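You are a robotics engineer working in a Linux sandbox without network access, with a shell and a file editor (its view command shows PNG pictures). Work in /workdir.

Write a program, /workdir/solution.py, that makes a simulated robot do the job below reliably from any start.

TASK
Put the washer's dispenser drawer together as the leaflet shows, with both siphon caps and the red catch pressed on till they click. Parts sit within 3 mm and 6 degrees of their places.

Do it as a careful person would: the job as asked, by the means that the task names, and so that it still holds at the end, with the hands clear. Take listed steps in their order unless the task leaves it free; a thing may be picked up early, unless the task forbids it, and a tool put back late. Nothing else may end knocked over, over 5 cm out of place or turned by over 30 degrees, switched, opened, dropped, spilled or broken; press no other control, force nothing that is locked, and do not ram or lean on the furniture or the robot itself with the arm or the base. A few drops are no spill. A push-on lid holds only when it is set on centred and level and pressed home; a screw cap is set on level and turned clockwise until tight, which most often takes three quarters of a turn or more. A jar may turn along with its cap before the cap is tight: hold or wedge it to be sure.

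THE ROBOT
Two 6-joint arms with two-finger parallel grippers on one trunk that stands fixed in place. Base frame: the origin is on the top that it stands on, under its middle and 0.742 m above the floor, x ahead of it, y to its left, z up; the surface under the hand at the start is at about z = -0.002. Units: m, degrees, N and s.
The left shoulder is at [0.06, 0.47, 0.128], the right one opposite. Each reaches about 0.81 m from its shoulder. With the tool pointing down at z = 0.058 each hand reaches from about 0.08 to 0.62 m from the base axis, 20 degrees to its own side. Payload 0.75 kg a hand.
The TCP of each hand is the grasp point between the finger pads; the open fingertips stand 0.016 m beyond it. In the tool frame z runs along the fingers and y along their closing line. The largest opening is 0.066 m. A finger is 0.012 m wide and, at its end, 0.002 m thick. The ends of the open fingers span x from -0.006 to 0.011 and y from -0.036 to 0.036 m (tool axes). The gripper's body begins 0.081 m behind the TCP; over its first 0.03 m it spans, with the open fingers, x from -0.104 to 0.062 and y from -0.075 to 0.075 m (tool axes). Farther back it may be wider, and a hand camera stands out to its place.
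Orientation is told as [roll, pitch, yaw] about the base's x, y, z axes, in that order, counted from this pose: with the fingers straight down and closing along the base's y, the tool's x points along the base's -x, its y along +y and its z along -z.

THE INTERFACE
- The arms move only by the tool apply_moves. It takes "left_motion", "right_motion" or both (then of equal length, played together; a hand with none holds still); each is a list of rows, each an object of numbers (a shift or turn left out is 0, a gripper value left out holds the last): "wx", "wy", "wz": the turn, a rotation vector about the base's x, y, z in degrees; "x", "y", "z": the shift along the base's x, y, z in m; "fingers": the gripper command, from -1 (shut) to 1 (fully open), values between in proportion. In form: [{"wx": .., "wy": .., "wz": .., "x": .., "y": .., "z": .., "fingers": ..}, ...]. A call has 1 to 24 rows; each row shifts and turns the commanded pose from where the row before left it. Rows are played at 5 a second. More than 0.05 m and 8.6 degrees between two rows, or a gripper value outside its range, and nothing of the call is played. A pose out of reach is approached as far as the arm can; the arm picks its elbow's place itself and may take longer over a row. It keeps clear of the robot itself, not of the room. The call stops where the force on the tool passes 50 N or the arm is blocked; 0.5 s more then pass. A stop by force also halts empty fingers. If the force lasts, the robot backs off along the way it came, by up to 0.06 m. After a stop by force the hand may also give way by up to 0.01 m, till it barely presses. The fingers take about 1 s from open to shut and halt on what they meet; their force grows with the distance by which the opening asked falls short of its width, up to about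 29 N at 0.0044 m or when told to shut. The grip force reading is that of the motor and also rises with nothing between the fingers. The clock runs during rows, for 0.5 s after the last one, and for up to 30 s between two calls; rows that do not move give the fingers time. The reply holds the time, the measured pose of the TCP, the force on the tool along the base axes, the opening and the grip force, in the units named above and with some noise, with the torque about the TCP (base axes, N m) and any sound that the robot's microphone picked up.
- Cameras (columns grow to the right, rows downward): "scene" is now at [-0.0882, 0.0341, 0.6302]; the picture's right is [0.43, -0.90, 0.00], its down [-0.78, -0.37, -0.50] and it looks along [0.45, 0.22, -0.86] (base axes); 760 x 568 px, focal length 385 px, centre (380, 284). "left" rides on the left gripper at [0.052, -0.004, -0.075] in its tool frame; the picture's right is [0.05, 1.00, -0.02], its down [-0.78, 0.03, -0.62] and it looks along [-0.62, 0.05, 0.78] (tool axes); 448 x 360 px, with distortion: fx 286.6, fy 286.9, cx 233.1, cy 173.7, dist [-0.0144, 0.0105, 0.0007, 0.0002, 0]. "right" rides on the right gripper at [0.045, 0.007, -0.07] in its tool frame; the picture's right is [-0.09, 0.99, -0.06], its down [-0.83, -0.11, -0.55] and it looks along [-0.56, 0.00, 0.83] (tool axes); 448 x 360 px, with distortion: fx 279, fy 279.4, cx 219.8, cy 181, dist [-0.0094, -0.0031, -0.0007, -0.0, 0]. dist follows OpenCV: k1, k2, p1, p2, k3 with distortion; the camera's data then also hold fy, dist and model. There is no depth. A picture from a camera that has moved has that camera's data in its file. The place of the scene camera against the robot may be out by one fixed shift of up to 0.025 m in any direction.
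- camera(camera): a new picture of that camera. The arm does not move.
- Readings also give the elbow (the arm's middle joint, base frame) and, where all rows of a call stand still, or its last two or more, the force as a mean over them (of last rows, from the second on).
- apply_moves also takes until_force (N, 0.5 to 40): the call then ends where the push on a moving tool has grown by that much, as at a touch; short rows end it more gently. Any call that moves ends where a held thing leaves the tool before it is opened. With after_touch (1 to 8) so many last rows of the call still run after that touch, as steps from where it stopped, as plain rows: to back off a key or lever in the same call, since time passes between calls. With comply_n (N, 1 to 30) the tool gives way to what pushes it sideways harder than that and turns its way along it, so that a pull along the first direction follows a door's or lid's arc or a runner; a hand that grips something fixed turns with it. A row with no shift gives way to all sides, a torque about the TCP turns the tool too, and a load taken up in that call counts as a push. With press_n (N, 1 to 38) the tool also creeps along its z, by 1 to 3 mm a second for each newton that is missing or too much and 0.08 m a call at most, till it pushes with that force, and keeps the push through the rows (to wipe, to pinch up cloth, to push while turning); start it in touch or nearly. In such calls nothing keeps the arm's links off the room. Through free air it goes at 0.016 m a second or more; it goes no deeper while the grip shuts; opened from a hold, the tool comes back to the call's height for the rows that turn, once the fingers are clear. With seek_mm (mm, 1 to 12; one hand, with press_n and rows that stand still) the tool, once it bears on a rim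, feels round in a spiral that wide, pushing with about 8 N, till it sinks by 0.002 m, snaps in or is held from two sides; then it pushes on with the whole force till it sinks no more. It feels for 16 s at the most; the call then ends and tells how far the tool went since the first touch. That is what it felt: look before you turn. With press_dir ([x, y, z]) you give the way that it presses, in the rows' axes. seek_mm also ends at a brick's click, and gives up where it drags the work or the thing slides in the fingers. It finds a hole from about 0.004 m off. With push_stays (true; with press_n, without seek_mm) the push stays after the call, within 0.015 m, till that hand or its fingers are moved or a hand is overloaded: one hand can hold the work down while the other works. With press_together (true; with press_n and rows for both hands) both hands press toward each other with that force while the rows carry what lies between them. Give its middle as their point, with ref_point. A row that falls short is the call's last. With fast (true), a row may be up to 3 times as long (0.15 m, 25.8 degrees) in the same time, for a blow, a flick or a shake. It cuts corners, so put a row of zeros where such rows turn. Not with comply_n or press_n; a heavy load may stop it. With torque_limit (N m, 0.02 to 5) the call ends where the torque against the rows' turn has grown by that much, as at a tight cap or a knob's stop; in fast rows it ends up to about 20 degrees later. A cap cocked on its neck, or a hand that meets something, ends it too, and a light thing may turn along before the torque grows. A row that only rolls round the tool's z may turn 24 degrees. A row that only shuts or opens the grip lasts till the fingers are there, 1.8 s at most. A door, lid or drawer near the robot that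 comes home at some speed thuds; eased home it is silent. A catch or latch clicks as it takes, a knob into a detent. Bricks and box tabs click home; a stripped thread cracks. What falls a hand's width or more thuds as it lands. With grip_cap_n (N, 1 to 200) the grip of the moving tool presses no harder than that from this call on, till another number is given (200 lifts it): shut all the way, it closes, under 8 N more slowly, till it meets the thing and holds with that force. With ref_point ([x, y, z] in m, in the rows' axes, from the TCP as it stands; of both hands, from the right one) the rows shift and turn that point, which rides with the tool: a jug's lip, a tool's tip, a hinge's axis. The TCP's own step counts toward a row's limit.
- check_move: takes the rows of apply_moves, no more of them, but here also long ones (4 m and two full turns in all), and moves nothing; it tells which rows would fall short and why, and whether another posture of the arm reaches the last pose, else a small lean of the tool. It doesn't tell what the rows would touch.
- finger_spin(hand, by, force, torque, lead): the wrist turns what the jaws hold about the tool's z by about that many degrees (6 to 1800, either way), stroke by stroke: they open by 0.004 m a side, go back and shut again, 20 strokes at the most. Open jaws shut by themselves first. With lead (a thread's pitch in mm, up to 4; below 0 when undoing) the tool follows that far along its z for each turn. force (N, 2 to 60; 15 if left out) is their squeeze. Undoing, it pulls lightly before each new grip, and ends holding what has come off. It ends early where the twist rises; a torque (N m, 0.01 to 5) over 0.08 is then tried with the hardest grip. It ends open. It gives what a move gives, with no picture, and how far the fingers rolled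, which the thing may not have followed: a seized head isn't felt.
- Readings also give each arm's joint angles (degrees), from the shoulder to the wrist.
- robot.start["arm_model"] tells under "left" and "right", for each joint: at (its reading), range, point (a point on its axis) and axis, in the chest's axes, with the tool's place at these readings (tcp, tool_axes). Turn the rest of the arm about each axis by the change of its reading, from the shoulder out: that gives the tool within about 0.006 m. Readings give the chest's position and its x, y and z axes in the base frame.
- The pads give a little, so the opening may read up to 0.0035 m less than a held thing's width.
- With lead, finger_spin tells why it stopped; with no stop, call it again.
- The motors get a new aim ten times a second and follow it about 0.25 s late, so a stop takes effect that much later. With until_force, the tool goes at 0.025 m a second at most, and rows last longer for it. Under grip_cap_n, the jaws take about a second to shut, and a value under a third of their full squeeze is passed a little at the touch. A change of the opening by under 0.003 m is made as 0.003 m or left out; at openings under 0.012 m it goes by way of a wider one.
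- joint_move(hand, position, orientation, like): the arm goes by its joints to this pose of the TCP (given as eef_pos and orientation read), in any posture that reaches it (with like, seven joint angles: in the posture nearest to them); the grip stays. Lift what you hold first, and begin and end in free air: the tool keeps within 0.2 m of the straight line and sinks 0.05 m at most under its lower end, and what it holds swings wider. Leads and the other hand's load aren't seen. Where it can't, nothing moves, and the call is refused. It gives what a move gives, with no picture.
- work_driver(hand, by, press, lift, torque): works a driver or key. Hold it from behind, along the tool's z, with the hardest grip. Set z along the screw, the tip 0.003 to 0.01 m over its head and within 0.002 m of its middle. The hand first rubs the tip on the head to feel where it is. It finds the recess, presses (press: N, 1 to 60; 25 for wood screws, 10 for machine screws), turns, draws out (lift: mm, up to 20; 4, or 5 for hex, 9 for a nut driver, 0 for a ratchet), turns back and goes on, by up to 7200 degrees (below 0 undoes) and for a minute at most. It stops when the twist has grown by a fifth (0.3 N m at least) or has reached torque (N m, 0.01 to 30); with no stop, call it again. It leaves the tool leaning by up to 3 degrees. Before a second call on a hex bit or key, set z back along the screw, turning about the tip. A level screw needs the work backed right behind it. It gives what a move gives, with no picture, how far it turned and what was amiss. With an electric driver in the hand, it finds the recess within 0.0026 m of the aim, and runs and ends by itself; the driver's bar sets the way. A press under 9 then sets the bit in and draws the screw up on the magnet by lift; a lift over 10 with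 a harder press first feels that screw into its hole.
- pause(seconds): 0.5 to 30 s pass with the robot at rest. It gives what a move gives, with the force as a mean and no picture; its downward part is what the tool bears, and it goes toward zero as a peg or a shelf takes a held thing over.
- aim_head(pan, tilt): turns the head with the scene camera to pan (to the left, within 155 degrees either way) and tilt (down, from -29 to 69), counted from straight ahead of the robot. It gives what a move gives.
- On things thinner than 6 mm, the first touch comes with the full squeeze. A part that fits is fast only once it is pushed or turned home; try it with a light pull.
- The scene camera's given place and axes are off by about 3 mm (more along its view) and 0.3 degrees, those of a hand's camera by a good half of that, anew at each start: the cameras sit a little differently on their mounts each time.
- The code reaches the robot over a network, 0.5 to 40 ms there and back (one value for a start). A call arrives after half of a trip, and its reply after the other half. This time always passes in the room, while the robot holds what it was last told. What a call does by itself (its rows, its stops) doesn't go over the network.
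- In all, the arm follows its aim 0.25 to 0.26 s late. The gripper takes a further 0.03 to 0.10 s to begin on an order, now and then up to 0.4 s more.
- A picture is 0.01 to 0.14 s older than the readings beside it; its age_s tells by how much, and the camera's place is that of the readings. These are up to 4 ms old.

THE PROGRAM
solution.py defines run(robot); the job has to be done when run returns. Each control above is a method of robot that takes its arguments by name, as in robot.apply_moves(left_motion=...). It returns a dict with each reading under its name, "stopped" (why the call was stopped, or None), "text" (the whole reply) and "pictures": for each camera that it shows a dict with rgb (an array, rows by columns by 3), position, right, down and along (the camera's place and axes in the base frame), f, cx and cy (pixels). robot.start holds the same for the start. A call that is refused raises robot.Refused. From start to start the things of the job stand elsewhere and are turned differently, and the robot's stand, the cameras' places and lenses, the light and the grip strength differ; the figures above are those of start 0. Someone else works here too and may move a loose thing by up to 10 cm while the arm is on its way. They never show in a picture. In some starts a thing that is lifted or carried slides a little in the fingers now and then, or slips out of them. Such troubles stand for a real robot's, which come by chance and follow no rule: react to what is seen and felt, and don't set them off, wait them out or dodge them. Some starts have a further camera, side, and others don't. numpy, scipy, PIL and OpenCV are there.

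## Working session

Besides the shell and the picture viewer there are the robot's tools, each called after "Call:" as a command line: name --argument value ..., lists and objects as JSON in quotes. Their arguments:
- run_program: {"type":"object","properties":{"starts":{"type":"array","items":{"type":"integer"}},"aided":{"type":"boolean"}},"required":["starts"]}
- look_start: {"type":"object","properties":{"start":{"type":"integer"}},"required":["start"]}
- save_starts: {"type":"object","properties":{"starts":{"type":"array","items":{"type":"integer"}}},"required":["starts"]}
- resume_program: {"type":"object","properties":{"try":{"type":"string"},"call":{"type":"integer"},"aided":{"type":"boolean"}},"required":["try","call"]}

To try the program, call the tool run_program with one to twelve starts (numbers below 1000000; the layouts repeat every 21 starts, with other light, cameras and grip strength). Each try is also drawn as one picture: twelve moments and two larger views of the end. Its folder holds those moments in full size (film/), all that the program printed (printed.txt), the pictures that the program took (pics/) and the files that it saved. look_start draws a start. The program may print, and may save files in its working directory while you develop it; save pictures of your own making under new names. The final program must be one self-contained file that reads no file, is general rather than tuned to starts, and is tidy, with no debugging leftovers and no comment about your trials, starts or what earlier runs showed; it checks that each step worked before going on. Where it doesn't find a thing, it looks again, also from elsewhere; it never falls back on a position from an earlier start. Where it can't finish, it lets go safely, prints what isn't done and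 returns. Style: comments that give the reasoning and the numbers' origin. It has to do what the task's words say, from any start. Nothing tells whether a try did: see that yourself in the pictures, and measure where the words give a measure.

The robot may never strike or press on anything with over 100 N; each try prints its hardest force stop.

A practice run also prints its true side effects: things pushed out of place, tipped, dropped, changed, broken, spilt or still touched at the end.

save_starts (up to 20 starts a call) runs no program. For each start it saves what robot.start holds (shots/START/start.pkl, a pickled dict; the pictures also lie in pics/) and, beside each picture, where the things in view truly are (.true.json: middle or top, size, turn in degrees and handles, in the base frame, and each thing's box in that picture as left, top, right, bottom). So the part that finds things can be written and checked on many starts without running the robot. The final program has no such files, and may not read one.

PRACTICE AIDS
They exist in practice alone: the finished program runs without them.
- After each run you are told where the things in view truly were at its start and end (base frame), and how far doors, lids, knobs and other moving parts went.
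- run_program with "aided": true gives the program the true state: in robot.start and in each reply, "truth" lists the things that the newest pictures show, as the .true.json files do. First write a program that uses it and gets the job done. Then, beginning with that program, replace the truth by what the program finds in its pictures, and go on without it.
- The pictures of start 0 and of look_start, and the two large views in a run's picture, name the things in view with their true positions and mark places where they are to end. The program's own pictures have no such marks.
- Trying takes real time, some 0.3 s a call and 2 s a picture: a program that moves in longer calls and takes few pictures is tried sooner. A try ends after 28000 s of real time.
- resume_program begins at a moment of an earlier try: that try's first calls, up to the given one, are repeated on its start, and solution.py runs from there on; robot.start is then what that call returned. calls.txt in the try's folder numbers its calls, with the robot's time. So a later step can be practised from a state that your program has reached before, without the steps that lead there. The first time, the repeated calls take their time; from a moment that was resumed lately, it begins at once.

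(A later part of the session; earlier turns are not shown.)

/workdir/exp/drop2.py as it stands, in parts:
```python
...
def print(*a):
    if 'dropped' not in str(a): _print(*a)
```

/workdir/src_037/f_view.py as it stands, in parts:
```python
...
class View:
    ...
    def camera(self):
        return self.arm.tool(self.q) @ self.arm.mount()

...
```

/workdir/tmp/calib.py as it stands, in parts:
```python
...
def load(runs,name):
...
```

```bash
cd /workdir && cat src/k_task.py
```

```text
# ----------------------------------------------------------------------------------------
# The job
# ----------------------------------------------------------------------------------------

# Points of the table whose pictures together cover what each hand reaches.
SURVEY = {"left": [(0.33, 0.5), (0.36, 0.3), (0.38, 0.1), (0.18, 0.08), (0.1, 0.26)],
          "right": [(0.35, -0.42), (0.3, -0.28), (0.38, -0.08), (0.25, 0.1), (0.12, -0.17)]}
FARTHER = [(0.2, -0.33), (0.05, -0.12), (0.05, 0.14), (0.2, 0.35), (0.2, 0.62), (0.42, -0.4)]


class Job:
    def __init__(self, robot):
        self.world = World(robot)
        self.parked = set()
        self.onlooker = None    # the arm that has come up beside the other one to watch
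        self.done = []          # the steps that are finished
        self.sought = set()     # things that a whole search hasn't found
        self.carry = None       # how the part in hand is held, and where it goes
        self.home = None        # where the drawer stood when it was found
        self.snaps = 0          # how many snaps had been heard when the part was picked up
        self.presses = 0        # how often the fingertips have pressed it since
        self.jammed = False     # whether it needs another grip to go in
        self.alarms = 0         # how often a thing has seemed to be gone since one was last let go

    # Moving about

    def clear_for(self, arm):
        for other in self.world.arms:
            if other is not arm:
                self.park(other)

    def go(self, arm, T):
        self.clear_for(arm)
        self.travel(arm, T)

    def park(self, arm):
        if self.onlooker not in (None, arm):  # it came last and may stand in the way, so it goes first
            self.park(self.onlooker)
        if arm not in self.parked:
            off_the_wall = 0.04 * (arm.hand == "right")
            self.travel(arm, pose(FINGERS_DOWN, arm.chain.shoulder + [0.22, off_the_wall, 0.12]))
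            self.parked.add(arm)
        self.onlooker = None

    def space_for(self, arm):
        world, space = self.world, Space(self.world)
        for other in world.arms:
            if other is not arm and other not in self.parked:
                load = world.held_by(other)
                space.add_arm(other, [world.corners(load)] if load else [])
        return space

    def travel(self, arm, T):
        """Rise clear, cross over, and come down on T."""
        self.parked.discard(arm)
        space, points, load = self.space_for(arm), hand_points(arm, arm.width), self.world.held_by(arm)
        if load:
            points = np.vstack([points, apply(load.pose, load.model.shape.points * self.world.scale)])

        def clear_over(U):
            for _ in range(8):
                higher = shifted(U, 0.015 * UP)
                clear = space.gap(apply(U, points), 16 * MM) > 22 * MM  # the soft arm trails and sags
                if clear or arm.strain(arm.joints_for(higher)) == math.inf:
                    break
                U = higher
            return U

        start, end = clear_over(arm.tool()), clear_over(T)
        if arm.joints_for(end) is None:
            raise Trouble("a pose is out of reach")
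        if start[2, 3] > arm.tool()[2, 3]:
            arm.move(start)
        path = route(arm, arm.joints_for(end), space, points, 0.025 if load else 0.035)
        try:
            arm.follow(path)
        except Trouble as trouble:
            if "left the tool" not in str(trouble):  # something unseen is there
                arm.barred += [arm.q, path[-1], arm.joints_for(T)]
            raise
        if end is not T:
            arm.move(T)

    # Finding things

    def view_of(self, target, distance, tilts=(20, 10, 0, -10), arms=None, dislike=lambda way: 0):
        """Take a picture of a point. `dislike` is a cost on the direction that it is seen from."""
        world, space = self.world, Space(self.world)
        options = [(cost + dislike(-(arm.tool(q) @ arm.mount())[:3, 2]) + (arm in self.parked)
                    + 3 * bool(world.held_by(arm)), arm, q)
                   for arm in arms or world.arms
                   for cost, q in viewpoints(arm, space, target, distance, tilts)]
        for _, arm, q in sorted(options, key=lambda option: option[0])[:6]:
            self.clear_for(arm)
            if arm.reaches(arm.tool(q)):
                self.go(arm, arm.tool(q))
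                if arm.width < 0.06 and not world.held_by(arm):
                    arm.fingers(OPEN)
                return world.look(arm)
        return None

    def post_onlooker(self, holder):
        """Bring the other hand's camera to where it sees a held part along the line between the
        pads, about which it may have swivelled; if it can, from across the drawer."""
        arm = next(other for other in self.world.arms if other is not holder)
        space, options = self.space_for(arm), []
        target = self.world.middle(self.world.held_by(holder)) - 0.03 * UP
        abreast = np.cross(holder.tool()[:3, 1], UP)
        across = unit(self.world.middle(self.world["drawer"]) - target)
        room = Space(self.world)
        for distance in (0.26, 0.32, 0.38, 0.45):
            for cost, q in viewpoints(arm, space, target, distance, (-20, -10, -30, -40)):
                way = -(arm.tool(q) @ arm.mount())[:3, 2]
                if room.gap(target + np.outer(np.linspace(0.1, distance, 20), way), 30 * MM) > 0.04:
                    options.append((cost + 25 * distance + 16 * (way @ abreast) ** 2 - 2 * way @ across, q))
        for _, q in sorted(options, key=lambda option: option[0])[:6]:
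            if arm.reaches(arm.tool(q)):
                self.onlooker = arm
                self.travel(arm, arm.tool(q))
                arm.fingers(OPEN)
                return arm
        return None

    def survey(self):
        """Picture the whole table with both hands' cameras, and find the things in those pictures."""
        world, views = self.world, []
        for arm in world.arms:
            for place in SURVEY[arm.hand]:
                view = self.view_of(np.r_[place, 0], 0.38, arms=[arm])
                if view and not any(earlier.arm is arm for earlier in views):
                    for width in (0.02, 0.04, OPEN):
                        arm.fingers(width)
                        world.find_fingers(arm, world.picture(arm), arm.width)
                views += [view] * bool(view)
        for thing in world.things:
            self.identify(thing, views)
        world.bare[:] = False
        for view in views:
            world.note_bare(view)
        return True

    def identify(self, thing, views):
        """Look for a thing in these pictures: at its seat, on its stand, or on the table."""
        world = self.world
        for step in STEPS:
            if step.name == thing.name and thing.handled and world[step.ground].pose is not None:
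                seats = [pose(None, step.seat * world.scale + rise * MM * UP) for rise in (0, 5)]
                world.find_on(thing, world[step.ground], seats, spread_of((1.5, 1.5, 3), 3), views)
        if thing.pose is None and thing.model is GATE and world["block"].pose is not None:
            # It stands in the block's slot or on the ledge beside that.
            places = [pose(None, np.array([x, y, 5]) * MM * world.scale)
                      for x in (-10, 0, 10) for y in (-17, 0, 17)]
            world.find_on(thing, world["block"], places, spread_of((4, 4, 0.5), 3), views)
        if thing.pose is None and thing.handled and thing in self.sought:
            world.find_fallen(thing, views[-1])
        if thing.pose is None:
            world.find(thing, views)

    def locate(self, thing):
        """Make sure of a thing's place and of which way round it is; search if it isn't there."""
        if thing.pose is not None and (thing.checked or self.inspect(thing)):
            return True
        places = [np.r_[place, 0] for place in FARTHER + SURVEY["left"] + SURVEY["right"]]
        if thing.last_seen is not None:
            near = np.r_[thing.last_seen[:2, 3], 0]
            places = [near] + sorted(places, key=lambda place: np.linalg.norm(place - near))
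        # A second search looks from nearer and lower down.
        distance, tilts = (0.27, (0, 15, -10, 30)) if thing in self.sought else (0.33, (20, 35, 5, -10))
        for place in places:
            view = self.view_of(place, distance, tilts)
            if view:
                self.world.note_bare(view)
                self.identify(thing, [view])
                if thing.pose is not None and self.inspect(thing):
                    return True
        return False

    def take_stock(self, step):
        """Know where everything is, since the rest has to be steered round as well."""
        world = self.world
        for thing in world.things:
            if thing.holder and thing.holder.width < 0.3 * self.carry.grip.width:
                world.lose(thing)
            fitted = next((other for other in self.done if other.name == thing.name), None)
            needed = thing.name in ("drawer", step.name)
            if fitted and thing.pose is None:
                world.put(thing, self.seat_of(fitted), spread_of(1, 1), on=world[fitted.ground])
            if fitted or thing.holder or thing in self.sought and not needed:
                continue
            if needed or thing.doubted or thing.pose is None:
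                thing.checked &= not thing.doubted
                if self.locate(thing):
                    thing.doubted = False
                    self.sought.discard(thing)
                elif thing in self.sought:
                    raise Impossible("the %s can't be found" % thing.name)
                else:
                    self.sought.add(thing)
                    raise Trouble("the %s hasn't been found yet" % thing.name)
        if self.home is None or not DRAWER.alike(self.home, world["drawer"].pose, 0.05, 30 * DEG):
            self.home = world["drawer"].pose

    def inspect(self, thing):
        """Close pictures from different sides, till they agree with the estimate and tell its ends."""
        world, shape, ways = self.world, thing.model.shape, []
        distance = 0.12 + 0.6 * np.linalg.norm(shape.high - shape.low)
        seats = [step for step in STEPS if step.name == thing.name and thing.on is world[step.ground]]
        for _ in range(4):
            in_doubt = thing.model.two_ended and thing.on is None and thing.lead < 1
            # Hollow parts are told by their ends' faces, the others from the side.
            hollow = thing.model in (CATCH, SOFTENER_INSERT, BLEACH_INSERT)
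            telling = thing.pose[:3, 2 if hollow else 1] * (in_doubt or bool(seats))

            def dislike(way):
                repeated = sum(max(way @ other, 0) ** 4 for other in ways)
                return 4 * repeated - 6 * min(abs(way @ telling), 0.7)

            view = self.view_of(world.middle(thing), distance, (15, 0, 30, -15), dislike=dislike)
            if view is None or thing.pose is None:
                break
            ways.append(-view.camera()[:3, 2])
            for step in seats:
                world.reconsider(view, thing, self.seat_of(step))
            thing.checked |= thing in view.fits and view.fits[thing].support > 0.65
            if thing.checked and (thing.lead >= 1 or not in_doubt):
                break
        if not thing.checked:
            world.lose(thing)
        return thing.checked

    def confirm(self, thing, *views):
        """If these pictures take in the thing's place, one has to show it or what sits on it. After
        three false alarms the views are taken to be at fault, and the closer inspections are trusted."""
        shown = any(other in view.fits for view in views for other in self.world.load_of(thing))
        if not shown and any(thing in view.missed for view in views) and self.alarms < 3:
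            thing.doubted, self.alarms = True, self.alarms + 1
            raise Trouble("the %s isn't where it was" % thing.name)

    # Handling them

    def seat_of(self, step):
        return self.world[step.ground].pose @ pose(None, step.seat * self.world.scale)

    def at_seat(self, step, mm, degrees):
        thing = self.world[step.name]
        return thing.on is self.world[step.ground] \
            and thing.model.alike(thing.pose, self.seat_of(step), mm * MM, degrees * DEG)

    def snapped(self):
        return sum(arm.snaps for arm in self.world.arms) > self.snaps

    def choose(self, step):
        """The next carry whose ends the robot agrees to reach."""
        world, thing, seat = self.world, self.world[step.name], self.seat_of(step)
        planner = Planner(world, step)
        for _ in range(10):
            if thing.holder:
                carry = planner.plan(seat, self.carry.grip.as_held(thing.pose), not self.jammed) \
                    or planner.plan(seat, self.carry.grip) or planner.plan_set_down(self.carry.grip)
            else:
                carry = planner.plan(seat)
            if carry is None:
                break
            ends = [] if carry.goal is None else [carry.goal if carry.is_stop else seat @ carry.goal]
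            ends += [] if thing.holder else [thing.pose @ carry.twin]
            self.clear_for(carry.arm)
            if all(carry.arm.reaches(T @ carry.grip.tool(world.scale)) for T in ends):
                return carry
        for other in world.placed():  # what seems to be in the way may have been moved
            other.doubted |= np.linalg.norm(world.middle(other) - world.middle(thing)) < 0.15
        raise Trouble("no grip takes the %s to its place" % step.name)

    def grasp(self, thing, carry):
        """Close the jaws on a thing, looking at it twice on the way in."""
        world, arm, planned = self.world, carry.arm, thing.pose
        opening = carry.grip.opening(world.scale, PICK_SPARE)

        def aim(back):
            if not thing.model.alike(thing.pose, planned, 12 * MM, 12 * DEG):
                raise Trouble("the %s lies otherwise than planned" % thing.name)
            return thing.pose @ carry.twin @ carry.grip.tool(world.scale, back)

        thing.failures[arm, carry.grip] += 1  # until it has worked
        self.go(arm, aim(0.045))
        arm.fingers(opening)
        self.confirm(thing, world.look(arm))
        arm.move(aim(0.025))
        self.confirm(thing, world.look(arm))
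        for back in (0.016, 0.008, 0.003, 0):
            arm.move(aim(back), free=back > 0)
        if isinstance(carry.grip, Scoop):
            arm.move(next(raising(world, carry.grip, thing.pose))[1], 0.005, free=False)
        arm.fingers(0)
        width = carry.grip.width * world.scale
        if not max(width - 4.5 * MM, 0.3 * width) < arm.width < width + 2.5 * MM:
            arm.fingers(opening)
            arm.move(aim(0.04), free=False)
            thing.doubted, thing.lead = True, 0
            raise Trouble("the grip on the %s missed" % thing.name)
        thing.failures[arm, carry.grip] -= 1

    def pick(self, thing, carry):
        world, arm = self.world, carry.arm
        self.grasp(thing, carry)
        if not thing.on and world.askew(thing):  # it was half hidden, so it is inspected again at a stop
            thing.checked, thing.lead = False, 0.0
        # The jaws centre the part and square it to themselves; the other errors stay.
        wanted, pinched = inverse(carry.grip.tool(world.scale)), pose(None, carry.grip.point * world.scale)
        off = difference(inverse(arm.tool()) @ thing.pose @ carry.twin @ pinched, wanted @ pinched)
        held = nudged(pose(None, PAD), off * [1, 0, 1, 0, 1, 0]) @ shifted(wanted, -PAD)
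        about = lever(held[:3, 3] - PAD)
        world.put(thing, held, about @ spread_of((1.2, 0.7, 1.2), (1.5, 2.5, 1.5)) @ about.T, holder=arm)
        thing.handled, self.jammed = True, False
        self.snaps, self.presses = sum(each.snaps for each in world.arms), 0
        arm.move(shifted(arm.tool(), 0.035 * UP), 0.008, free=False)
        world.look(arm)

    def release(self, carry, way=UP):
        arm, self.alarms = carry.arm, 0
        arm.push(arm.tool(), 0)  # a tool that still pushed would lunge when it lets go
        arm.fingers(carry.grip.opening(self.world.scale, DROP_SPARE))
        arm.move(shifted(arm.tool(), 0.03 * way), 0.008, free=False)
        self.world.look(arm)

    def slide_drawer(self, carry):
        world, drawer, arm = self.world, self.world["drawer"], carry.arm
        self.grasp(drawer, carry)
        before = arm.tool()
        try:
            arm.move(carry.goal @ inverse(drawer.pose) @ before, 0.004, free=False)
        finally:
            for thing in world.load_of(drawer):
                thing.pose = arm.tool() @ inverse(before) @ thing.pose
            world.loosen(drawer, spread_of(3, (1, 1, 3)))
            drawer.checked = False
            self.release(carry)

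    def stand_up(self, thing, carry):
        world, arm = self.world, carry.arm
        self.grasp(thing, carry)
        parts, tools = zip(*raising(world, carry.grip, thing.pose))
        world.put(thing, inverse(tools[0]) @ parts[0], spread_of((2, 0.7, 2), 2), holder=arm)
        self.jammed = True  # by so little of its edge, it isn't to be taken to its seat
        # Its foot would catch on the table, so it is turned 15 mm above that.
        for T in tools:
            arm.move(shifted(T, 0.015 * UP), 0.006, free=False)
        self.set_down(thing, carry._replace(goal=parts[-1]))

    def set_down(self, thing, carry):
        world = self.world
        descent = Descent(world, thing, lambda: carry.goal, 0)
        self.go(carry.arm, descent.aim(0.025))
        world.look(carry.arm)
        carry.arm.move(descent.aim(6 * MM))
        if not descent.sink():
            world.bare &= np.linalg.norm(MAP_XY - world.middle(thing)[:2], axis=2) > 0.03
            raise Trouble("something is in the way under the %s" % thing.name)
        world.put(thing, carry.arm.tool() @ thing.pose, spread_of((3, 3, 1), (1.5, 1.5, 4)))
        # Straight up, a finger between the fascia's guides would hook the bridge.
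        self.release(carry, -carry.arm.tool()[:3, 2] if thing.model is FASCIA else UP)

    def insert(self, step, carry):
        """Bring the held part over its seat, line it up by sight, lower it and let go."""
        world, thing, arm, drawer = self.world, self.world[step.name], carry.arm, self.world["drawer"]
        descent = Descent(world, thing, lambda: self.seat_of(step) @ carry.goal, step.mouth * world.scale)
        self.go(arm, descent.aim(descent.mouth + 0.025))
        if step.watched:
            descent.onlooker = self.post_onlooker(arm)
        # Where the pictures err by more than the play, a millimetre to one side finds the way in.
        for offset in [(0, 0)] * 3 + [(0, 0.8), (0, -0.8), (1, 0), (-1, 0), (0, 1.6), (0, -1.6)]:
            descent.offset = np.r_[offset, 0] * MM + step.sidles
            self.confirm(drawer, *descent.look())
            if np.linalg.norm(difference(inverse(thing.pose), carry.grip.tool(world.scale))[3:]) > 15 * DEG:
                raise Trouble("the %s has swivelled in the fingers" % step.name)
            arm.move(descent.aim(descent.mouth + 0.011))
            self.confirm(drawer, *descent.look())
            descent.centre(step.play)
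            if step.sidles.any():
                arrived = descent.feel_in(step.sidles) and descent.sink(guided=True)
            else:
                arrived = descent.sink() or self.snapped()
            world.loosen(drawer, spread_of((1, 1, 0), (0, 0, 0.5)))
            if arrived:
                break
            lift = descent.mouth + 0.02 - descent.miss()[2]
            arm.move(shifted(arm.tool(), lift * UP), 0.008, free=False)
        else:
            self.jammed = True
            thing.failures[arm, carry.grip] += 1
            raise Trouble("the %s doesn't go in" % step.name)
        if step.clicks and not self.snapped():
            bear_down(arm, 15)  # with more, the part would slide between the pads
        world.put(thing, arm.tool() @ thing.pose, spread_of((1.5, 1.5, 2.5), 2), on=world[step.ground])
        self.release(carry)
        if descent.onlooker:
            world.look(descent.onlooker)

    def press(self, step):
        """Push a part home with the shut fingertips."""
        world, thing = self.world, self.world[step.name]
        planner, options = Planner(world, step), []

        def aim(rotation, tip, rise):
            top = apply(thing.pose, [0, 0, thing.model.shape.high[2] * world.scale])
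            return pose(rotation, top + rise * UP - rotation @ tip)

        for arm, yaw, (lean, cost) in itertools.product(world.arms, range(0, 360, 15), FROM_ABOVE):
            lowest = np.array([4.5 - 5 * np.sign(lean), 0, 16.5]) * MM  # of the 10 mm wide fingertip
            way = turn_z(yaw * DEG) @ FINGERS_DOWN @ turn_y(lean * DEG), lowest
            cost += planner.cost(arm, [aim(*way, 0), aim(*way, 0.025)], 0) + 2 * (arm in self.parked)
            if cost < math.inf:
                options.append((cost + 0.3 * np.abs(arm.joints_for(aim(*way, 0)) - arm.q).max(), arm, way))
        self.presses += 1
        if not options:
            raise Trouble("no hand gets at the %s" % step.name)
        _, arm, way = min(options, key=lambda option: option[0])
        self.go(arm, aim(*way, 0.025))
        self.confirm(world["drawer"], world.look(arm))
        arm.fingers(0)
        for rise in (12, 7, 3, 0):
            arm.move(aim(*way, rise * MM), free=rise > 0)
        bear_down(arm, 40)  # push fits take up to 28 N, and friction hides some
        arm.move(aim(*way, 0.025), free=False)
        arm.fingers(0.05)
        world.loosen(thing, spread_of((0.5, 0.5, 3), 1))
        world.look(arm)

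    def advance(self, step):
        """Do the next thing that this step needs. True once there is nothing left to do."""
        world, thing = self.world, self.world[step.name]
        if step.clicks and thing.on is world[step.ground] and self.snapped():
            return True
        # One view tells a part's place to about 2 mm and 4 degrees, whereas a part that has caught
        # on a rim stands at least 10 mm high. Push fits stand up to 4 mm high till they are pressed.
        unpressed = step.clicks and self.presses < 3
        leeway = (9, 12) if unpressed else (4.5, 10)
        thing.doubted |= thing.on is world[step.ground] and not self.at_seat(step, *leeway)
        self.take_stock(step)
        if self.at_seat(step, *leeway):
            if unpressed:
                self.press(step)
            elif step.clicks:
                print("The %s sits in its place, but no click was heard." % step.name)
            return not unpressed
        slide = None if thing.holder else plan_slide(world, step, self.seat_of(step), self.home)
        if slide:
            self.slide_drawer(slide)
            return False
        self.carry = self.choose(step)
        if self.carry.goal is None:
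            self.stand_up(thing, self.carry)
            return False
        if not thing.holder:
            self.pick(thing, self.carry)
        if self.carry.is_stop:
            self.set_down(thing, self.carry)
        else:
            self.insert(step, self.carry)
        return False

    def finish(self):
        """Put down whatever is still in a hand, and take both hands away."""
        for step in STEPS:
            thing = self.world[step.name]
            if thing.holder and thing.holder.width > 0.3 * self.carry.grip.width:
                carry = Planner(self.world, step).plan_set_down(self.carry.grip)
                if carry:
                    self.set_down(thing, carry)
        for arm in self.world.arms:
            self.park(arm)
        return True


def persist(action, tries):
    """Repeat an action until it reports that it is finished."""
    for _ in range(tries):
        try:
            if action():
                return
        except Trouble as trouble:
            print("Trying again:", trouble)
    raise Impossible("%d tries weren't enough" % tries)


def run(robot):
    job = Job(robot)
    try:
        persist(job.survey, 3)
        for step in STEPS:
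            # A step takes two to four turns; the rest is for parts that are moved or slip.
            persist(functools.partial(job.advance, step), 20)
            job.done.append(step)
    except Impossible as reason:
        undone = ", ".join(step.name for step in STEPS if step not in job.done)
        print("Not fitted (%s): %s" % (reason, undone))
    try:
        persist(job.finish, 3)
    except Impossible:
        print("The hands couldn't be taken clear.")
```

```bash
cd /workdir && cat src/g_world.py; python - <<'E'
import json
for n in (148,164,182,185,194,203,209,217,232,247):
    d=json.load(open('runs/045_start439/pics/%03d_left.json'%n)); print(n,{k:d[k] for k in d if k in('position','along','t','time')})
E
sed -n '175,200p' runs/045_start439/calls.txt | tr '\n' ';'; ls; ls dbg* dev* 2>/dev/null
```

```text
# ----------------------------------------------------------------------------------------
# What is known about the room: one Kalman filter over the arms' errors and all the things
# ----------------------------------------------------------------------------------------

LEAFLET_HEIGHT = 0.27  # it is the tallest thing on the table


class Thing:
    """`pose` is None until it is found, and in the tool's frame while it has a `holder`."""

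    def __init__(self, name, model, slot):
        self.name, self.model, self.slot = name, model, slot
        self.pose = self.holder = self.on = self.last_seen = None
        self.checked = False  # a close picture has confirmed it
        self.doubted = False  # a picture has missed it since
        self.handled = False  # it has been in a hand, so it may have fallen
        self.lead = 0.0  # how much better the pictures fit it this way round than the other
        self.failures = collections.Counter()  # how often each (arm, grip) has failed on it

    def in_room(self):
        return self.holder.tool() @ self.pose if self.holder else self.pose


class World:
    """The state is 18 errors of each arm, the parts' common scale, the table's height, and a
    shift and a turn of each thing. Every fitted outline corrects all of them, so the arms get
    calibrated on the very parts that they handle."""

    SCALE, TABLE = 36, 37
    # Joint offsets (degrees), base (mm, degrees) and camera (mm, degrees) before any picture.
    ARM_DOUBT = np.r_[np.array([0.8, 0.7, 0.7, 2.2, 2.2, 2.2]) * DEG, [5 * MM] * 3, [0.6 * DEG] * 3,
                      np.array([2.5, 1.5, 3.0]) * MM, [0.3 * DEG] * 3]

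    def __init__(self, robot):
        self.robot = robot
        self.arms = [Arm(robot, "left"), Arm(robot, "right")]
        kinds = [("drawer", DRAWER), ("fascia", FASCIA), ("softener insert", SOFTENER_INSERT),
                 ("bleach insert", BLEACH_INSERT), ("block", BLOCK), ("gate", GATE),
                 ("softener cap", SOFTENER_CAP), ("bleach cap", BLEACH_CAP), ("catch", CATCH)]
        self.things = [Thing(name, model, slice(38 + 6 * i, 44 + 6 * i))
                       for i, (name, model) in enumerate(kinds)]
        self.scale, self.table = 1.0, 0.0
        self.bare = np.ones(MAP_SIZE[::-1], bool)  # where nothing unknown stands
        self.used = np.zeros(MAP_SIZE[::-1], np.uint8)  # where a known thing has stood
        # Sizes vary by some percent, and the table's height by about a centimetre.
        doubts = np.r_[self.ARM_DOUBT, self.ARM_DOUBT, 0.05, 8 * MM, np.zeros(6 * len(kinds))]
        self.cov = np.diag(doubts ** 2)

    def __getitem__(self, name):
        return next(thing for thing in self.things if thing.name == name)

    def put(self, thing, T, spread, on=None, holder=None):
        """Start a thing's estimate afresh: on the table, on another thing or in a hand."""
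        thing.pose, thing.on, thing.holder = T, on, holder
        follows = np.zeros((6, len(self.cov)))
        if on is not None:
            follows[:, on.slot] = lever(T[:3, 3] - on.pose[:3, 3])
            follows[:3, self.SCALE] = (T[:3, 3] - on.pose[:3, 3]) / self.scale
        elif holder is None:
            follows[2, [self.TABLE, self.SCALE]] = 1, (T[2, 3] - self.table) / self.scale
        shared = follows @ self.cov
        self.cov[thing.slot], self.cov[:, thing.slot] = shared, shared.T
        self.cov[thing.slot, thing.slot] = shared @ follows.T + spread

    def loosen(self, thing, spread):
        """Allow for a thing having moved, together with whatever sits on it."""
        follows = np.zeros((len(self.cov), 6))
        for other in self.load_of(thing):
            follows[other.slot] = lever(other.pose[:3, 3] - thing.pose[:3, 3])
        self.cov += follows @ spread @ follows.T

    def load_of(self, thing):
        """A thing and all that sits on it."""
        return sum((self.load_of(other) for other in self.placed() if other.on is thing), [thing])

    def lose(self, thing):
        for other in self.load_of(thing):
            if other.pose is not None:
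                other.last_seen = other.in_room()
            other.pose = other.holder = other.on = None
            other.checked = other.doubted = False

    def held_by(self, arm):
        return next((thing for thing in self.things if thing.holder is arm), None)

    def middle(self, thing):
        return apply(thing.in_room(), thing.model.shape.middle * self.scale)

    def drift(self, arm, q, point):
        """How an arm's errors shift and turn a point that rides on its tool."""
        first, H = 18 * self.arms.index(arm), np.zeros((6, len(self.cov)))
        joints = twice(arm.base()[:3, :3]) @ arm.chain.jacobian(q + arm.errors[:6])
        H[:, first:first + 6] = lever(point - arm.tool(q)[:3, 3]) @ joints
        H[:, first + 6:first + 12] = lever(point - arm.chain.shoulder)
        return H

    def sight(self, view, T, holder):
        """A pose in the camera's frame, and how that changes with the arms' errors."""
        arm, camera, carried = view.arm, view.camera(), 0
        if holder:
            q = view.q if holder is arm else holder.q
            T = holder.tool(q) @ T
            carried = self.drift(holder, q, T[:3, 3])
        H, first = carried - self.drift(arm, view.q, T[:3, 3]), 18 * self.arms.index(arm) + 12
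        H[:, first:first + 6] = -lever(T[:3, 3] - camera[:3, 3]) @ twice(arm.tool(view.q)[:3, :3])
        return inverse(camera) @ T, twice(camera[:3, :3].T) @ H

    def expect(self, view, thing):
        """Where a picture should show a thing, that pose's Jacobian, and one picture's noise."""
        guess, H = self.sight(view, thing.pose, thing.holder)
        H[:, thing.slot] = twice(guess[:3, :3] @ thing.pose[:3, :3].T)
        H[:3, self.SCALE] = -guess[:3, 3] / self.scale
        # Edges show some tenths of a millimetre off, which falsifies small things' distance.
        shape = thing.model.shape
        error = 0.7 * MM / np.linalg.norm(shape.high - shape.low)
        ray = np.r_[guess[:3, 3], 0, 0, 0] * error
        noise = np.outer(ray, ray) + spread_of(0.15, 0.5 * error / DEG)
        if thing.holder is not view.arm:
            # What the 18 errors leave unexplained of an arm's pose.
            noise += lever(guess[:3, 3]) @ spread_of(0.3, 0.1) @ lever(guess[:3, 3]).T
        return guess, H, noise

    def correct(self, fit, guess, H, noise):
        """The Kalman step, in a form that allows for a picture telling only part of a pose."""
        shared = self.cov @ H.T
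        gain = shared @ np.linalg.inv(np.eye(6) + fit.information @ (H @ shared + noise))
        step = gain @ (fit.pull + fit.information @ difference(fit.pose, guess))
        self.cov -= gain @ fit.information @ shared.T
        self.cov = (self.cov + self.cov.T) / 2
        for i, arm in enumerate(self.arms):
            arm.errors = arm.errors + step[18 * i:18 * i + 18]
        self.scale, self.table = self.scale + step[self.SCALE], self.table + step[self.TABLE]
        for thing in self.things:
            if thing.pose is not None:
                thing.pose = nudged(thing.pose, step[thing.slot])

    def find_fingers(self, arm, data, width):
        """The fingertips' place in the picture shows where the camera really sits."""
        view, tips = View(arm, data, width), fingertip_model(width)
        guess, H = self.sight(view, np.eye(4), arm)
        noise = spread_of(0.4, 1.0)
        fit = search_fit(Picture(data), tips, 1.0, guess, H @ self.cov @ H.T + noise)
        if fit.support > 0.6 and fit.surprise < 25:
            self.correct(fit, guess, H, noise)

    def placed(self):
        return [thing for thing in self.things if thing.pose is not None and thing.holder is None]

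    def corners(self, thing):
        return apply(thing.in_room(), thing.model.shape.corners * self.scale)

    def in_front(self, view, thing, guess):
        """The things that may hide some of this one, with their poses in the camera's frame."""
        def cone(model, T):
            middle = apply(T, model.shape.middle * self.scale)
            radius = 0.6 * np.linalg.norm(model.shape.high - model.shape.low)
            sine = radius / np.linalg.norm(middle)
            return unit(middle), math.asin(sine) if sine < 1 else math.pi

        way, angle = cone(thing.model, guess)
        result = []
        for other in self.things:
            if other is not thing and other.pose is not None:
                T = inverse(view.camera()) @ other.in_room()
                other_way, other_angle = cone(other.model, T)
                if way @ other_way > math.cos(min(angle + other_angle, math.pi)):
                    # A held part's edges also vanish in front of a thing of its own colour.
                    blends = thing.holder is view.arm and other.model.colour == thing.model.colour
                    result.append((other.model, T, 4 if blends else 1))
        return result

    def fit(self, view, thing, looser=np.zeros((6, 6)), search=True):
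        guess, H, noise = self.expect(view, thing)
        spread = H @ self.cov @ H.T + noise + H[:, thing.slot] @ looser @ H[:, thing.slot].T
        fit = (search_fit if search else Fit)(view.picture, thing.model, self.scale, guess, spread,
                                              self.in_front(view, thing, guess))
        # Half of the outline has to be there, and within five standard deviations of its place.
        fit.good = fit.support > 0.5 and fit.evidence > 25 and fit.surprise < 25
        return fit

    def refit(self, view, thing, fit):
        """A clearly better fit, if the thing has shifted on its ground or between the pads."""
        before = thing.pose
        if thing.holder:
            # It can slide down and pivot about the line between the pads.
            down, about = -thing.holder.tool()[2, :3], lever(before[:3, 3] - PAD)
            play = about @ spread_of((2.5, 0.3, 2.5), (1, 5, 1)) @ about.T
            starts = [(0.003 * slide + 0.002 * abs(pivot),
                       pose(turn_y(pivot * DEG), PAD + slide * MM * down) @ shifted(before, -PAD))
                      for slide in (0, 4, 8) for pivot in (0, -10, 10, -20, 20, -32, 32)]
        else:
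            level = not (thing.on or self.askew(thing) or thing.model is FASCIA and before[2, 2] < 0.9)
            play = spread_of((4, 4, 0.7), (0.7, 0.7, 6)) if level else spread_of(3, 4)
            starts = [(0, before)]
        best = (fit.support + 0.08 if fit.good else 0.6, before, fit)
        for handicap, thing.pose in starts:
            trial = self.fit(view, thing, play, search=not handicap)
            if trial.good and trial.support - handicap > best[0]:
                best = (trial.support - handicap, thing.pose, trial)
        thing.pose = before
        # Seen along its sides from the hand that holds it, a part has a pale sheen there and so
        # seems to have pivoted. If it had, its top would have moved in the picture too.
        guess, top = self.expect(view, thing)[0], thing.model.shape.high * UP * self.scale
        old, new = (view.picture.project(apply(T, top)) for T in (guess, best[2].pose))
        if best[2] is fit or fit.good and thing.holder is view.arm and np.linalg.norm(new - old) < 2:
            return fit
        thing.pose = best[1]
        self.loosen(thing, play)
        return best[2]

    def track(self, view, thing):
        """Use what a picture shows of a known thing."""
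        guess = self.expect(view, thing)[0]
        expected = Outline(view.picture, thing.model, self.scale, guess, self.in_front(view, thing, guess))
        # Edge-on in front of the drawer, the fascia is white on white and only misleads.
        edge_on = thing.model is FASCIA and thing.on and abs(inverse(guess)[1, 3]) < 0.04
        if edge_on or expected.weight.sum() < 40:
            return
        fit = self.fit(view, thing)
        if expected.share > 0.25 and not (fit.good and fit.support > 0.85):
            fit = self.refit(view, thing, fit)
        if fit.good:
            self.correct(fit, *self.expect(view, thing))
            view.fits[thing] = fit
            if thing.model.two_ended and thing.on is None and thing.holder is None and thing.lead < 3:
                self.weigh_ends(view, thing)
        elif expected.share > 0.3 and not thing.holder:
            view.missed.add(thing)
            thing.doubted |= view.within(expected, "table") > 0.4

    def askew(self, thing):
        """Whether a loose thing leans on something or lies on top of it."""
        ups = np.array([(thing.pose @ twin)[2, :3] for twin in thing.model.twins])
        level = max((ups @ rest[2]).max() for rest in thing.model.rests) > math.cos(8 * DEG)
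        return not level or self.corners(thing)[:, 2].min() > self.table + 5 * MM

    def lies_flat(self, fascia):
        return fascia.pose[2, 2] < 0.9 and not self.askew(fascia)

    def rivals(self, thing):
        """The other ways round in which a thing would have nearly the same outline."""
        R, model = thing.pose[:3, :3], thing.model
        turned = [R @ turn_y(math.pi) if model is CATCH else REVERSED @ R]
        if model in (SOFTENER_INSERT, BLEACH_INSERT):
            turned = [R @ turn_y(angle * DEG) for angle in (90, 180, 270)]
            turned += [R @ turn_x(angle * DEG) for angle in (90, 270) if model is BLEACH_INSERT]
        elif model is FASCIA and self.lies_flat(thing):
            over = turn_z(heading(R[:, 0])) @ model.rests[2 if R[2, 1] < 0 else 1]
            turned += [over, REVERSED @ over]
        elif model is FASCIA and R[2, 2] < 0.9:
            turned = [R @ turn(math.pi * axis) for axis in np.eye(3)]
        floor = self.corners(thing)[:, 2].min() if self.askew(thing) else self.table
        return [model.resting(rotation, self.middle(thing), floor, self.scale) for rotation in turned]

    def weigh_ends(self, view, thing):
        """Compare a thing's pose with its rivals, and take one of those if it fits better."""
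        T, rivals = thing.pose, self.rivals(thing)
        looser = spread_of(4, 3) if self.askew(thing) else spread_of((4, 4, 0), (0, 0, 2))
        if thing.model is CATCH:
            fit, rival = view.fits[thing], rivals[0]
            ours, theirs = (self.slot_shows(view, fit.pose @ inverse(T) @ U) for U in (T, rival))
            thing.lead += (ours - theirs) * ramp(fit.share, 0.75, 0.9)
        else:
            trials = []
            for thing.pose in rivals + [T]:
                fit = self.fit(view, thing, looser)
                merit = 4 * fit.support + self.mark_shows(view, thing.model, fit.pose)
                trials.append((merit, fit.share, thing.pose))
            ours, share, _ = trials.pop()
            theirs, their_share, rival = max(trials, key=lambda trial: trial[0])
            thing.lead += (ours - theirs) * ramp(min(share, their_share), 0.4, 0.8)
        if thing.lead < -0.2:
            thing.lead *= -1
            self.put(thing, rival, looser + spread_of(0.3, 0.3))
            fit = self.fit(view, thing)
            if fit.good:
                self.correct(fit, *self.expect(view, thing))

    def mark_shows(self, view, model, T):
        if model in (SOFTENER_INSERT, BLEACH_INSERT):
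            return self.mouth_shows(view, model, T)
        return self.stripe_shows(view, T) if model is FASCIA else 0.0

    def mouth_shows(self, view, model, T):
        """Positive if an insert, at T in the camera's frame, shows a bright rim round a dark hollow,
        negative if it should but doesn't."""
        side = np.linspace([1, -0.7, 1], [1, 0.7, 1], 8)
        square = np.vstack([side @ turn_z(angle * DEG) for angle in (0, 90, 180, 270)])
        # One ring lies on the 3 mm wide rim, two lie inside it.
        rings = np.array([square * (model.shape.high - [mm * MM, mm * MM, 0]) for mm in (2, 5, 7)])
        rings = apply(T, rings * self.scale)
        uv = view.picture.project(rings)
        uv = uv[:, (view.picture.shows(uv) & (pixels_at(view.colours[model.colour], uv) > 0.5)).all(0)]
        if uv.shape[1] < 12:
            return 0.0
        light = np.log(pixels_at(np.float32(view.picture.rgb), uv).max(2) + 5)
        contrast = np.mean(light[0] - light[1:].min(0))  # 0.3 to 1 on a rim, up to 0.25 on a plain face
        facing = -T[:3, 2] @ unit(rings[0].mean(0))
        return ramp(facing, 0.08, 0.25) * np.clip((contrast - 0.28) / 0.1, -1.5, 2.5)

    def stripe_shows(self, view, T):
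        """Positive if the fascia, at T in the camera's frame, shows the blue stripe across its
        face, negative if it should but doesn't."""
        face = np.array([[(x, -8.4, z) for x in range(-60, 61, 4)] for z in (34, 39, 40.2, 41.4, 46)])
        uv = view.picture.project(apply(T, face * MM * self.scale))
        uv = uv[:, view.picture.shows(uv).all(0)]
        if uv.shape[1] < 8:
            return 0.0
        blueness = np.median(np.log(pixels_at(np.float32(view.picture.rgb), uv) + 5) @ [-1, 0, 1], axis=1)
        contrast = blueness[1:4].max() - blueness[::4].mean()  # 0.1 to 0.3 on the stripe
        return ramp(T[:3, 1] @ unit(T[:3, 3]), 0.25, 0.6) * np.clip(contrast / 0.04 - 1, -1, 1)

    def slot_shows(self, view, T):
        """Positive if the catch, at T in the camera's frame, shows a slot in its foot, else negative.

        Across a slot the brightness dips; the grooves of the other end run that way and make no dip.
        """
        facing = T[:3, 2] @ unit(T[:3, 3])
        face = np.array([[(x, y, 0) for x in range(-5, 6)] for y in range(-7, 8)]) * MM * self.scale
        uv = view.picture.project(apply(T, face))
        if facing < 0.25 or not view.picture.shows(uv).all():
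            return 0.0
        profile = np.log(pixels_at(np.float32(view.picture.rgb[..., 0]), uv).mean(1) + 5)
        banks = np.minimum(np.maximum.accumulate(profile), np.maximum.accumulate(profile[::-1])[::-1])
        pixels = np.linalg.norm(uv[0, 5] - uv[-1, 5])
        dip = (banks - profile).max() / (0.005 * pixels)  # blur makes it shallower from afar
        return 1.5 * ramp(pixels, 6, 20) * ramp(facing, 0.3, 0.7) * min(dip - 1, 1)

    def find(self, thing, views):
        """Look for a thing on the table in these pictures. Its colour and its edges each score up
        to 1, and together they have to reach two thirds of that."""
        model, best = thing.model, (1.35, None, None, None)
        self.lose(thing)
        known = [self.corners(other) for other in self.placed()]
        for rank, rest in enumerate(model.rests):
            # A hollow part's plain sides fit its outline as well as its open top does, so the
            # way that it stands best gets a head start.
            handicap = 0.2 * bool(rank)
            for view in views if best[0] < 1.85 - handicap else ():
                taken = sum(map(view.covered, known), np.zeros_like(view.picture.hidden))
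                taken = cv2.dilate(taken, np.ones((7, 7))) > 0
                for score, T in view.guesses(model, rest, self.scale, self.table, taken):
                    if score + 1.05 - handicap > best[0]:
                        self.put(thing, T, spread_of((6, 6, 0.3), (0.3, 0.3, 10)))
                        fit = self.fit(view, thing, search=False)
                        merit = score + fit.support + 0.1 * math.log2(0.01 + fit.evidence / 100) - handicap
                        # White sides mirror the table's green, which a long, clear outline outweighs.
                        green = 0.3 + 0.4 * ramp(fit.support, 0.6, 0.8) * ramp(fit.evidence, 100, 200)
                        if fit.good and merit > best[0] and view.within(fit.outline, "table") < green:
                            best = (merit, view, T, fit)
        _, first, T, fit = best
        thing.pose, thing.lead = None, 0.0
        if first is not None:
            self.put(thing, T, spread_of((50, 50, 0.3), (0.3, 0.3, 30)))
            self.correct(fit, *self.expect(first, thing))
            for view in sorted(views, key=lambda v: (v.arm is not first.arm, np.abs(v.q - first.q).sum())):
                self.track(view, thing)

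    def find_fallen(self, thing, view):
        """A part that has fallen may lean on something or lie on the drawer. Try random poses round
        the one that it fell from, and round the patches of its colour."""
        model, drawer, chance = thing.model, self["drawer"], np.random.default_rng(0)
        centre, starts, best = model.shape.middle * self.scale, [thing.last_seen] * 4, (0.68,)
        taken = (view.covered(self.corners(drawer)) > 0) & (model.colour == DRAWER.colour)
        uncovered = self.fit(view, drawer).evidence
        for rest in model.rests:
            starts += [T for _, T in view.guesses(model, rest, self.scale, self.table, taken)[:2]]
        for start in starts * 100:
            if model is FASCIA:  # it topples about its long edge
                rotation = turn_z(heading(start[:3, 0]) + chance.normal(0, 10 * DEG)) \
                    @ turn_y(chance.laplace(0, 10 * DEG)) @ turn_x(chance.uniform(-120, 120) * DEG)
            else:
                rotation = turn(chance.laplace(0, 15 * DEG, 3)) @ start[:3, :3]
            place = apply(start, centre) + chance.normal(0, 0.02, 3)
            T = model.resting(rotation, place, self.table + max(chance.uniform(-0.06, 0.06), 0), self.scale)
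            about = lever(-rotation @ centre)
            spread = about @ spread_of((20, 20, 10), 10) @ about.T
            self.put(thing, T, spread)
            fit = self.fit(view, thing)
            promising = fit.good and fit.share > 0.7 and fit.support > best[0]
            if promising and view.within(fit.outline, model.colour) > 0.7:
                # The drawer's own edges can pass for it, so those that it would hide count against it.
                thing.pose = view.camera() @ fit.pose
                hidden = max(uncovered - self.fit(view, drawer).evidence, 0)
                merit = fit.support * (1 - 0.5 * hidden / fit.evidence)
                merit += 0.1 * min(self.mark_shows(view, model, fit.pose), 0)
                if merit > best[0] and self.corners(thing)[:, 2].min() > self.table - 8 * MM:
                    best = (merit, thing.pose, spread, fit)
        thing.pose = None
        if best[1:]:
            self.put(thing, best[1], best[2])
            self.correct(best[3], *self.expect(view, thing))

    def reconsider(self, view, thing, T):
        """Move a thing's estimate to T on its ground, unless this picture clearly speaks against that."""
        before, support = thing.pose, self.fit(view, thing).support
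        for U in (T, before):
            self.put(thing, U, spread_of(1, 1), on=thing.on)
            fit = self.fit(view, thing)
            if fit.good and fit.support > support - 0.05:
                self.correct(fit, *self.expect(view, thing))
                view.fits[thing] = fit
                return

    def find_on(self, thing, ground, places, spread, views):
        """Look for a thing at some likely poses on another one."""
        best = (0, None)
        for T in places:
            self.put(thing, ground.pose @ T, spread, on=ground)
            fits = [self.fit(view, thing, search=False) for view in views]
            merit = sum(fit.evidence * (fit.support - 0.5) for fit, view in zip(fits, views)
                        if fit.good and view.within(fit.outline, thing.model.colour) > 0.3)
            best = max(best, (merit, T), key=lambda option: option[0])
        thing.pose = None
        if best[0] > 10:
            self.put(thing, ground.pose @ best[1], spread, on=ground)
            for view in views:
                self.track(view, thing)

    def note_bare(self, view):
        self.bare |= view.from_above(view.colours["table"], self.table) > 0.5

    def unknown_heights(self):
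        """Where no table was seen, something as tall as the leaflet may stand. Beside the parts
        it is taken to lean back as that does; farther off it is given a wider berth."""
        def depth(mask):
            return cv2.distanceTransform(np.uint8(mask), cv2.DIST_L2, 5) * CELL

        for thing in self.placed():
            cv2.fillConvexPoly(self.used, cv2.convexHull(cells_of(self.corners(thing))), 1)
        away = depth(self.used == 0)
        known = self.bare | (away < 12 * MM) | (MAP_XY[..., 0] < 0.2)  # nearer than that stands the robot
        unknown = cv2.morphologyEx(np.uint8(~known), cv2.MORPH_OPEN, np.ones((15, 15)))
        _, patches, boxes, _ = cv2.connectedComponentsWithStats(unknown)
        large = boxes[:, cv2.CC_STAT_AREA] * CELL ** 2 > 0.06 ** 2
        unknown = ndimage.binary_fill_holes((unknown > 0) & large[patches])
        berth = np.clip(away - 0.17, 0, 0.09)
        return np.clip(2.5 * (depth(unknown) - depth(~unknown) + berth), 0, LEAFLET_HEIGHT)

    def picture(self, arm):
        return self.robot.camera(camera=arm.hand)["pictures"][arm.hand]

    def look(self, arm, without=None):
        """Take a picture with this hand's camera and bring all that it shows up to date."""
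        view = View(arm, self.picture(arm), arm.width)
        for other in self.arms:
            for solid in hand_solids(other.width) if other is not arm else ():
                corners = apply(inverse(view.camera()) @ other.tool(), solid)
                if corners[:, 2].min() > 0.03:
                    view.picture.hide(corners, 3)
        # Let the joint offsets drift a little, so that they fit best where the arm now works.
        joints = np.arange(6) + 18 * self.arms.index(arm)
        self.cov[joints, joints] += (0.02 * DEG) ** 2
        for thing in sorted(self.things, key=lambda thing: thing.holder is not arm):
            if thing.holder and thing is not without:
                # Only the other hand's camera can tell a small pivot from a slide.
                own = thing.holder is arm
                slack = spread_of(0.1, 0.15) if own else spread_of((1, 0.2, 1), (0.3, 2, 0.3))
                down = np.r_[thing.holder.tool()[2, :3] * 1.2 * MM, 0, 0, 0]
                about = lever(thing.pose[:3, 3] - PAD)
                self.loosen(thing, np.outer(down, down) + about @ slack @ about.T)
            if thing.pose is not None and thing is not without:
                self.track(view, thing)
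        return view
148 {'position': [0.2576, 0.1609, 0.113], 'along': [-0.3382, -0.5213, -0.7834]}
164 {'position': [0.1687, 0.1633, 0.1143], 'along': [0.2834, -0.526, -0.8018]}
182 {'position': [0.2147, 0.1296, 0.121], 'along': [-0.0933, -0.6006, -0.794]}
185 {'position': [0.2408, 0.125, 0.1092], 'along': [-0.5714, -0.2928, -0.7666]}
194 {'position': [0.2413, 0.1243, 0.1135], 'along': [-0.5717, -0.2951, -0.7656]}
203 {'position': [0.3184, 0.1626, 0.0441], 'along': [-0.8658, -0.4903, 0.0993]}
209 {'position': [0.2589, 0.1178, 0.1301], 'along': [-0.3946, -0.101, -0.9133]}
217 {'position': [0.3166, 0.1634, 0.0441], 'along': [-0.8574, -0.5047, 0.1013]}
232 {'position': [0.3176, 0.162, 0.047], 'along': [-0.8543, -0.505, 0.1227]}
247 {'position': [0.3152, 0.1644, 0.0389], 'along': [-0.8689, -0.4871, 0.088]}
175 200.9 s apply_moves;176 202.1 s apply_moves;177 202.1 s camera;178 202.4 s check_move;179 203.8 s apply_moves;180 203.8 s check_move;181 208.9 s apply_moves;182 210.1 s apply_moves;183 210.1 s camera;184 210.6 s check_move;185 210.6 s check_move;186 210.7 s check_move;187 216.0 s apply_moves;188 217.6 s apply_moves;189 218.8 s apply_moves;190 218.8 s camera;191 219.1 s check_move;192 220.5 s apply_moves;193 220.5 s check_move;194 225.7 s apply_moves;195 226.8 s apply_moves;196 226.8 s camera;197 227.3 s check_move;198 227.3 s check_move;199 228.7 s apply_moves;200 228.7 s check_move;NOTES.md
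__pycache__
build.sh
exp
final_031.py
final_037.py
pics
runs
shots
solution.py
src
src_018
src_022
src_024
src_026
src_027
src_028
src_031
src_037
start0
tmp
```

```bash
cd /workdir; ls exp tmp | head -80; cat > solution.py <<'E'
def run(robot):
    T={}
    for c in ('left','right','scene'):
        T.update({t['name']:t for t in robot.camera(camera=c).get('truth') or []})
    for n in ('bleach insert','release catch','bleach siphon cap'):
        t=T.get(n)
        if t: print(n,t.get('centre',t.get('middle')),t.get('yaw'),t.get('tilt'))
E
```

```text
exp:
body.py
dev.py
drop.py
drop2.py
fas.py
fingers.py
joints.py
survey0.py
views.py

tmp:
a.png
b.png
ba0.py
bare.py
body.py
bodyfit.py
c439.png
c_cap.png
c_catch.png
c_drawer.png
c_gate.png
c_insert.png
c_panel.png
calib.py
carry.py
cls.py
col.py
crop.py
det.py
drops.py
dry.py
e1.py
e2.py
e3.py
e4.py
e9.py
ed.py
end45.png
ends.pkl
ends.py
errs.py
fake.py
fakephys.py
fas.py
fing.py
fits_cap.pkl
fits_catch.pkl
fits_drawer.pkl
fits_gate.pkl
fits_insert.pkl
fits_panel.pkl
fk.py
fs.py
held.py
inhand.py
j2.py
j3.py
judge.py
judge45.py
leaf.py
lg.sh
lib.py
mont.py
moved.py
none.py
o1.txt
o2
o2.txt
onl.py
onl2.py
ov.py
ov0.png
ov1.png
ov2.png
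ov3.png
ov4.png
p0.txt
p1.txt
```

Call:
resume_program --try "045_start439" --call 150 --aided true

```text
start 439: the program ran to its end; ended at 172 s after 3 calls; force stops 0; side effects: none; picture: runs/048_start439/film.png
truly, at the start (base frame, m): dispenser drawer middle [0.202, -0.062, 0.021], turned 173.0 degrees; softener insert middle [0.198, 0.267, 0.016], turned -45.0 degrees; bleach insert middle [0.139, 0.158, 0.016], turned 139.0 degrees; liquid gate middle [0.369, -0.036, 0.024], turned -98.0 degrees; fascia panel middle [0.485, -0.02, 0.027], turned 70.0 degrees; softener siphon cap middle [0.39, 0.33, 0.004], turned -96.0 degrees; bleach siphon cap middle [0.308, 0.202, 0.004], turned 134.0 degrees; release catch middle [0.206, 0.078, 0.002], turned 174.0 degrees; slotted block middle [0.369, -0.036, 0.003], turned -99.0 degrees; dispenser drawer leaflet middle [0.66, -0.056, 0.13], turned -99.0 degrees
truly, at the end (base frame, m): dispenser drawer middle [0.203, -0.059, 0.021], turned 173.0 degrees; softener insert middle [0.198, 0.267, 0.016], turned -45.0 degrees; bleach insert middle [0.234, 0.132, 0.016], turned 138.0 degrees; liquid gate middle [0.228, -0.084, 0.023], turned -7.0 degrees; fascia panel middle [0.485, -0.02, 0.027], turned 70.0 degrees; softener siphon cap middle [0.39, 0.33, 0.004], turned -96.0 degrees; bleach siphon cap middle [0.308, 0.202, 0.004], turned 134.0 degrees; release catch middle [0.206, 0.078, 0.002], turned 174.0 degrees; slotted block middle [0.369, -0.036, 0.003], turned -99.0 degrees
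bleach insert [0.234, 0.132, 0.016] 138.0 0
release catch [0.206, 0.078, 0.002] 174.0 90
bleach siphon cap [0.308, 0.202, 0.004] 134.0 86
```

Call:
resume_program --try "045_start439" --call 196 --aided true

```text
start 439: the program ran to its end; ended at 227 s after 3 calls; force stops 0; side effects: dd bleach is still touched; picture: runs/049_start439/film.png
truly, at the start (base frame, m): dispenser drawer middle [0.202, -0.062, 0.021], turned 173.0 degrees; softener insert middle [0.198, 0.267, 0.016], turned -45.0 degrees; bleach insert middle [0.139, 0.158, 0.016], turned 139.0 degrees; liquid gate middle [0.369, -0.036, 0.024], turned -98.0 degrees; fascia panel middle [0.485, -0.02, 0.027], turned 70.0 degrees; softener siphon cap middle [0.39, 0.33, 0.004], turned -96.0 degrees; bleach siphon cap middle [0.308, 0.202, 0.004], turned 134.0 degrees; release catch middle [0.206, 0.078, 0.002], turned 174.0 degrees; slotted block middle [0.369, -0.036, 0.003], turned -99.0 degrees; dispenser drawer leaflet middle [0.66, -0.056, 0.13], turned -99.0 degrees
truly, at the end (base frame, m): dispenser drawer middle [0.203, -0.059, 0.021], turned 173.0 degrees; softener insert middle [0.198, 0.267, 0.016], turned -45.0 degrees; bleach insert middle [0.236, 0.127, 0.016], turned 138.0 degrees; liquid gate middle [0.228, -0.084, 0.023], turned -7.0 degrees; fascia panel middle [0.485, -0.02, 0.027], turned 70.0 degrees; softener siphon cap middle [0.39, 0.33, 0.004], turned -96.0 degrees; bleach siphon cap middle [0.308, 0.202, 0.004], turned 134.0 degrees; release catch middle [0.197, 0.093, 0.002], turned 120.0 degrees; slotted block middle [0.369, -0.036, 0.003], turned -99.0 degrees
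bleach insert [0.236, 0.127, 0.016] 138.0 0
release catch [0.197, 0.093, 0.002] 120.0 90
bleach siphon cap [0.308, 0.202, 0.004] 134.0 86
```

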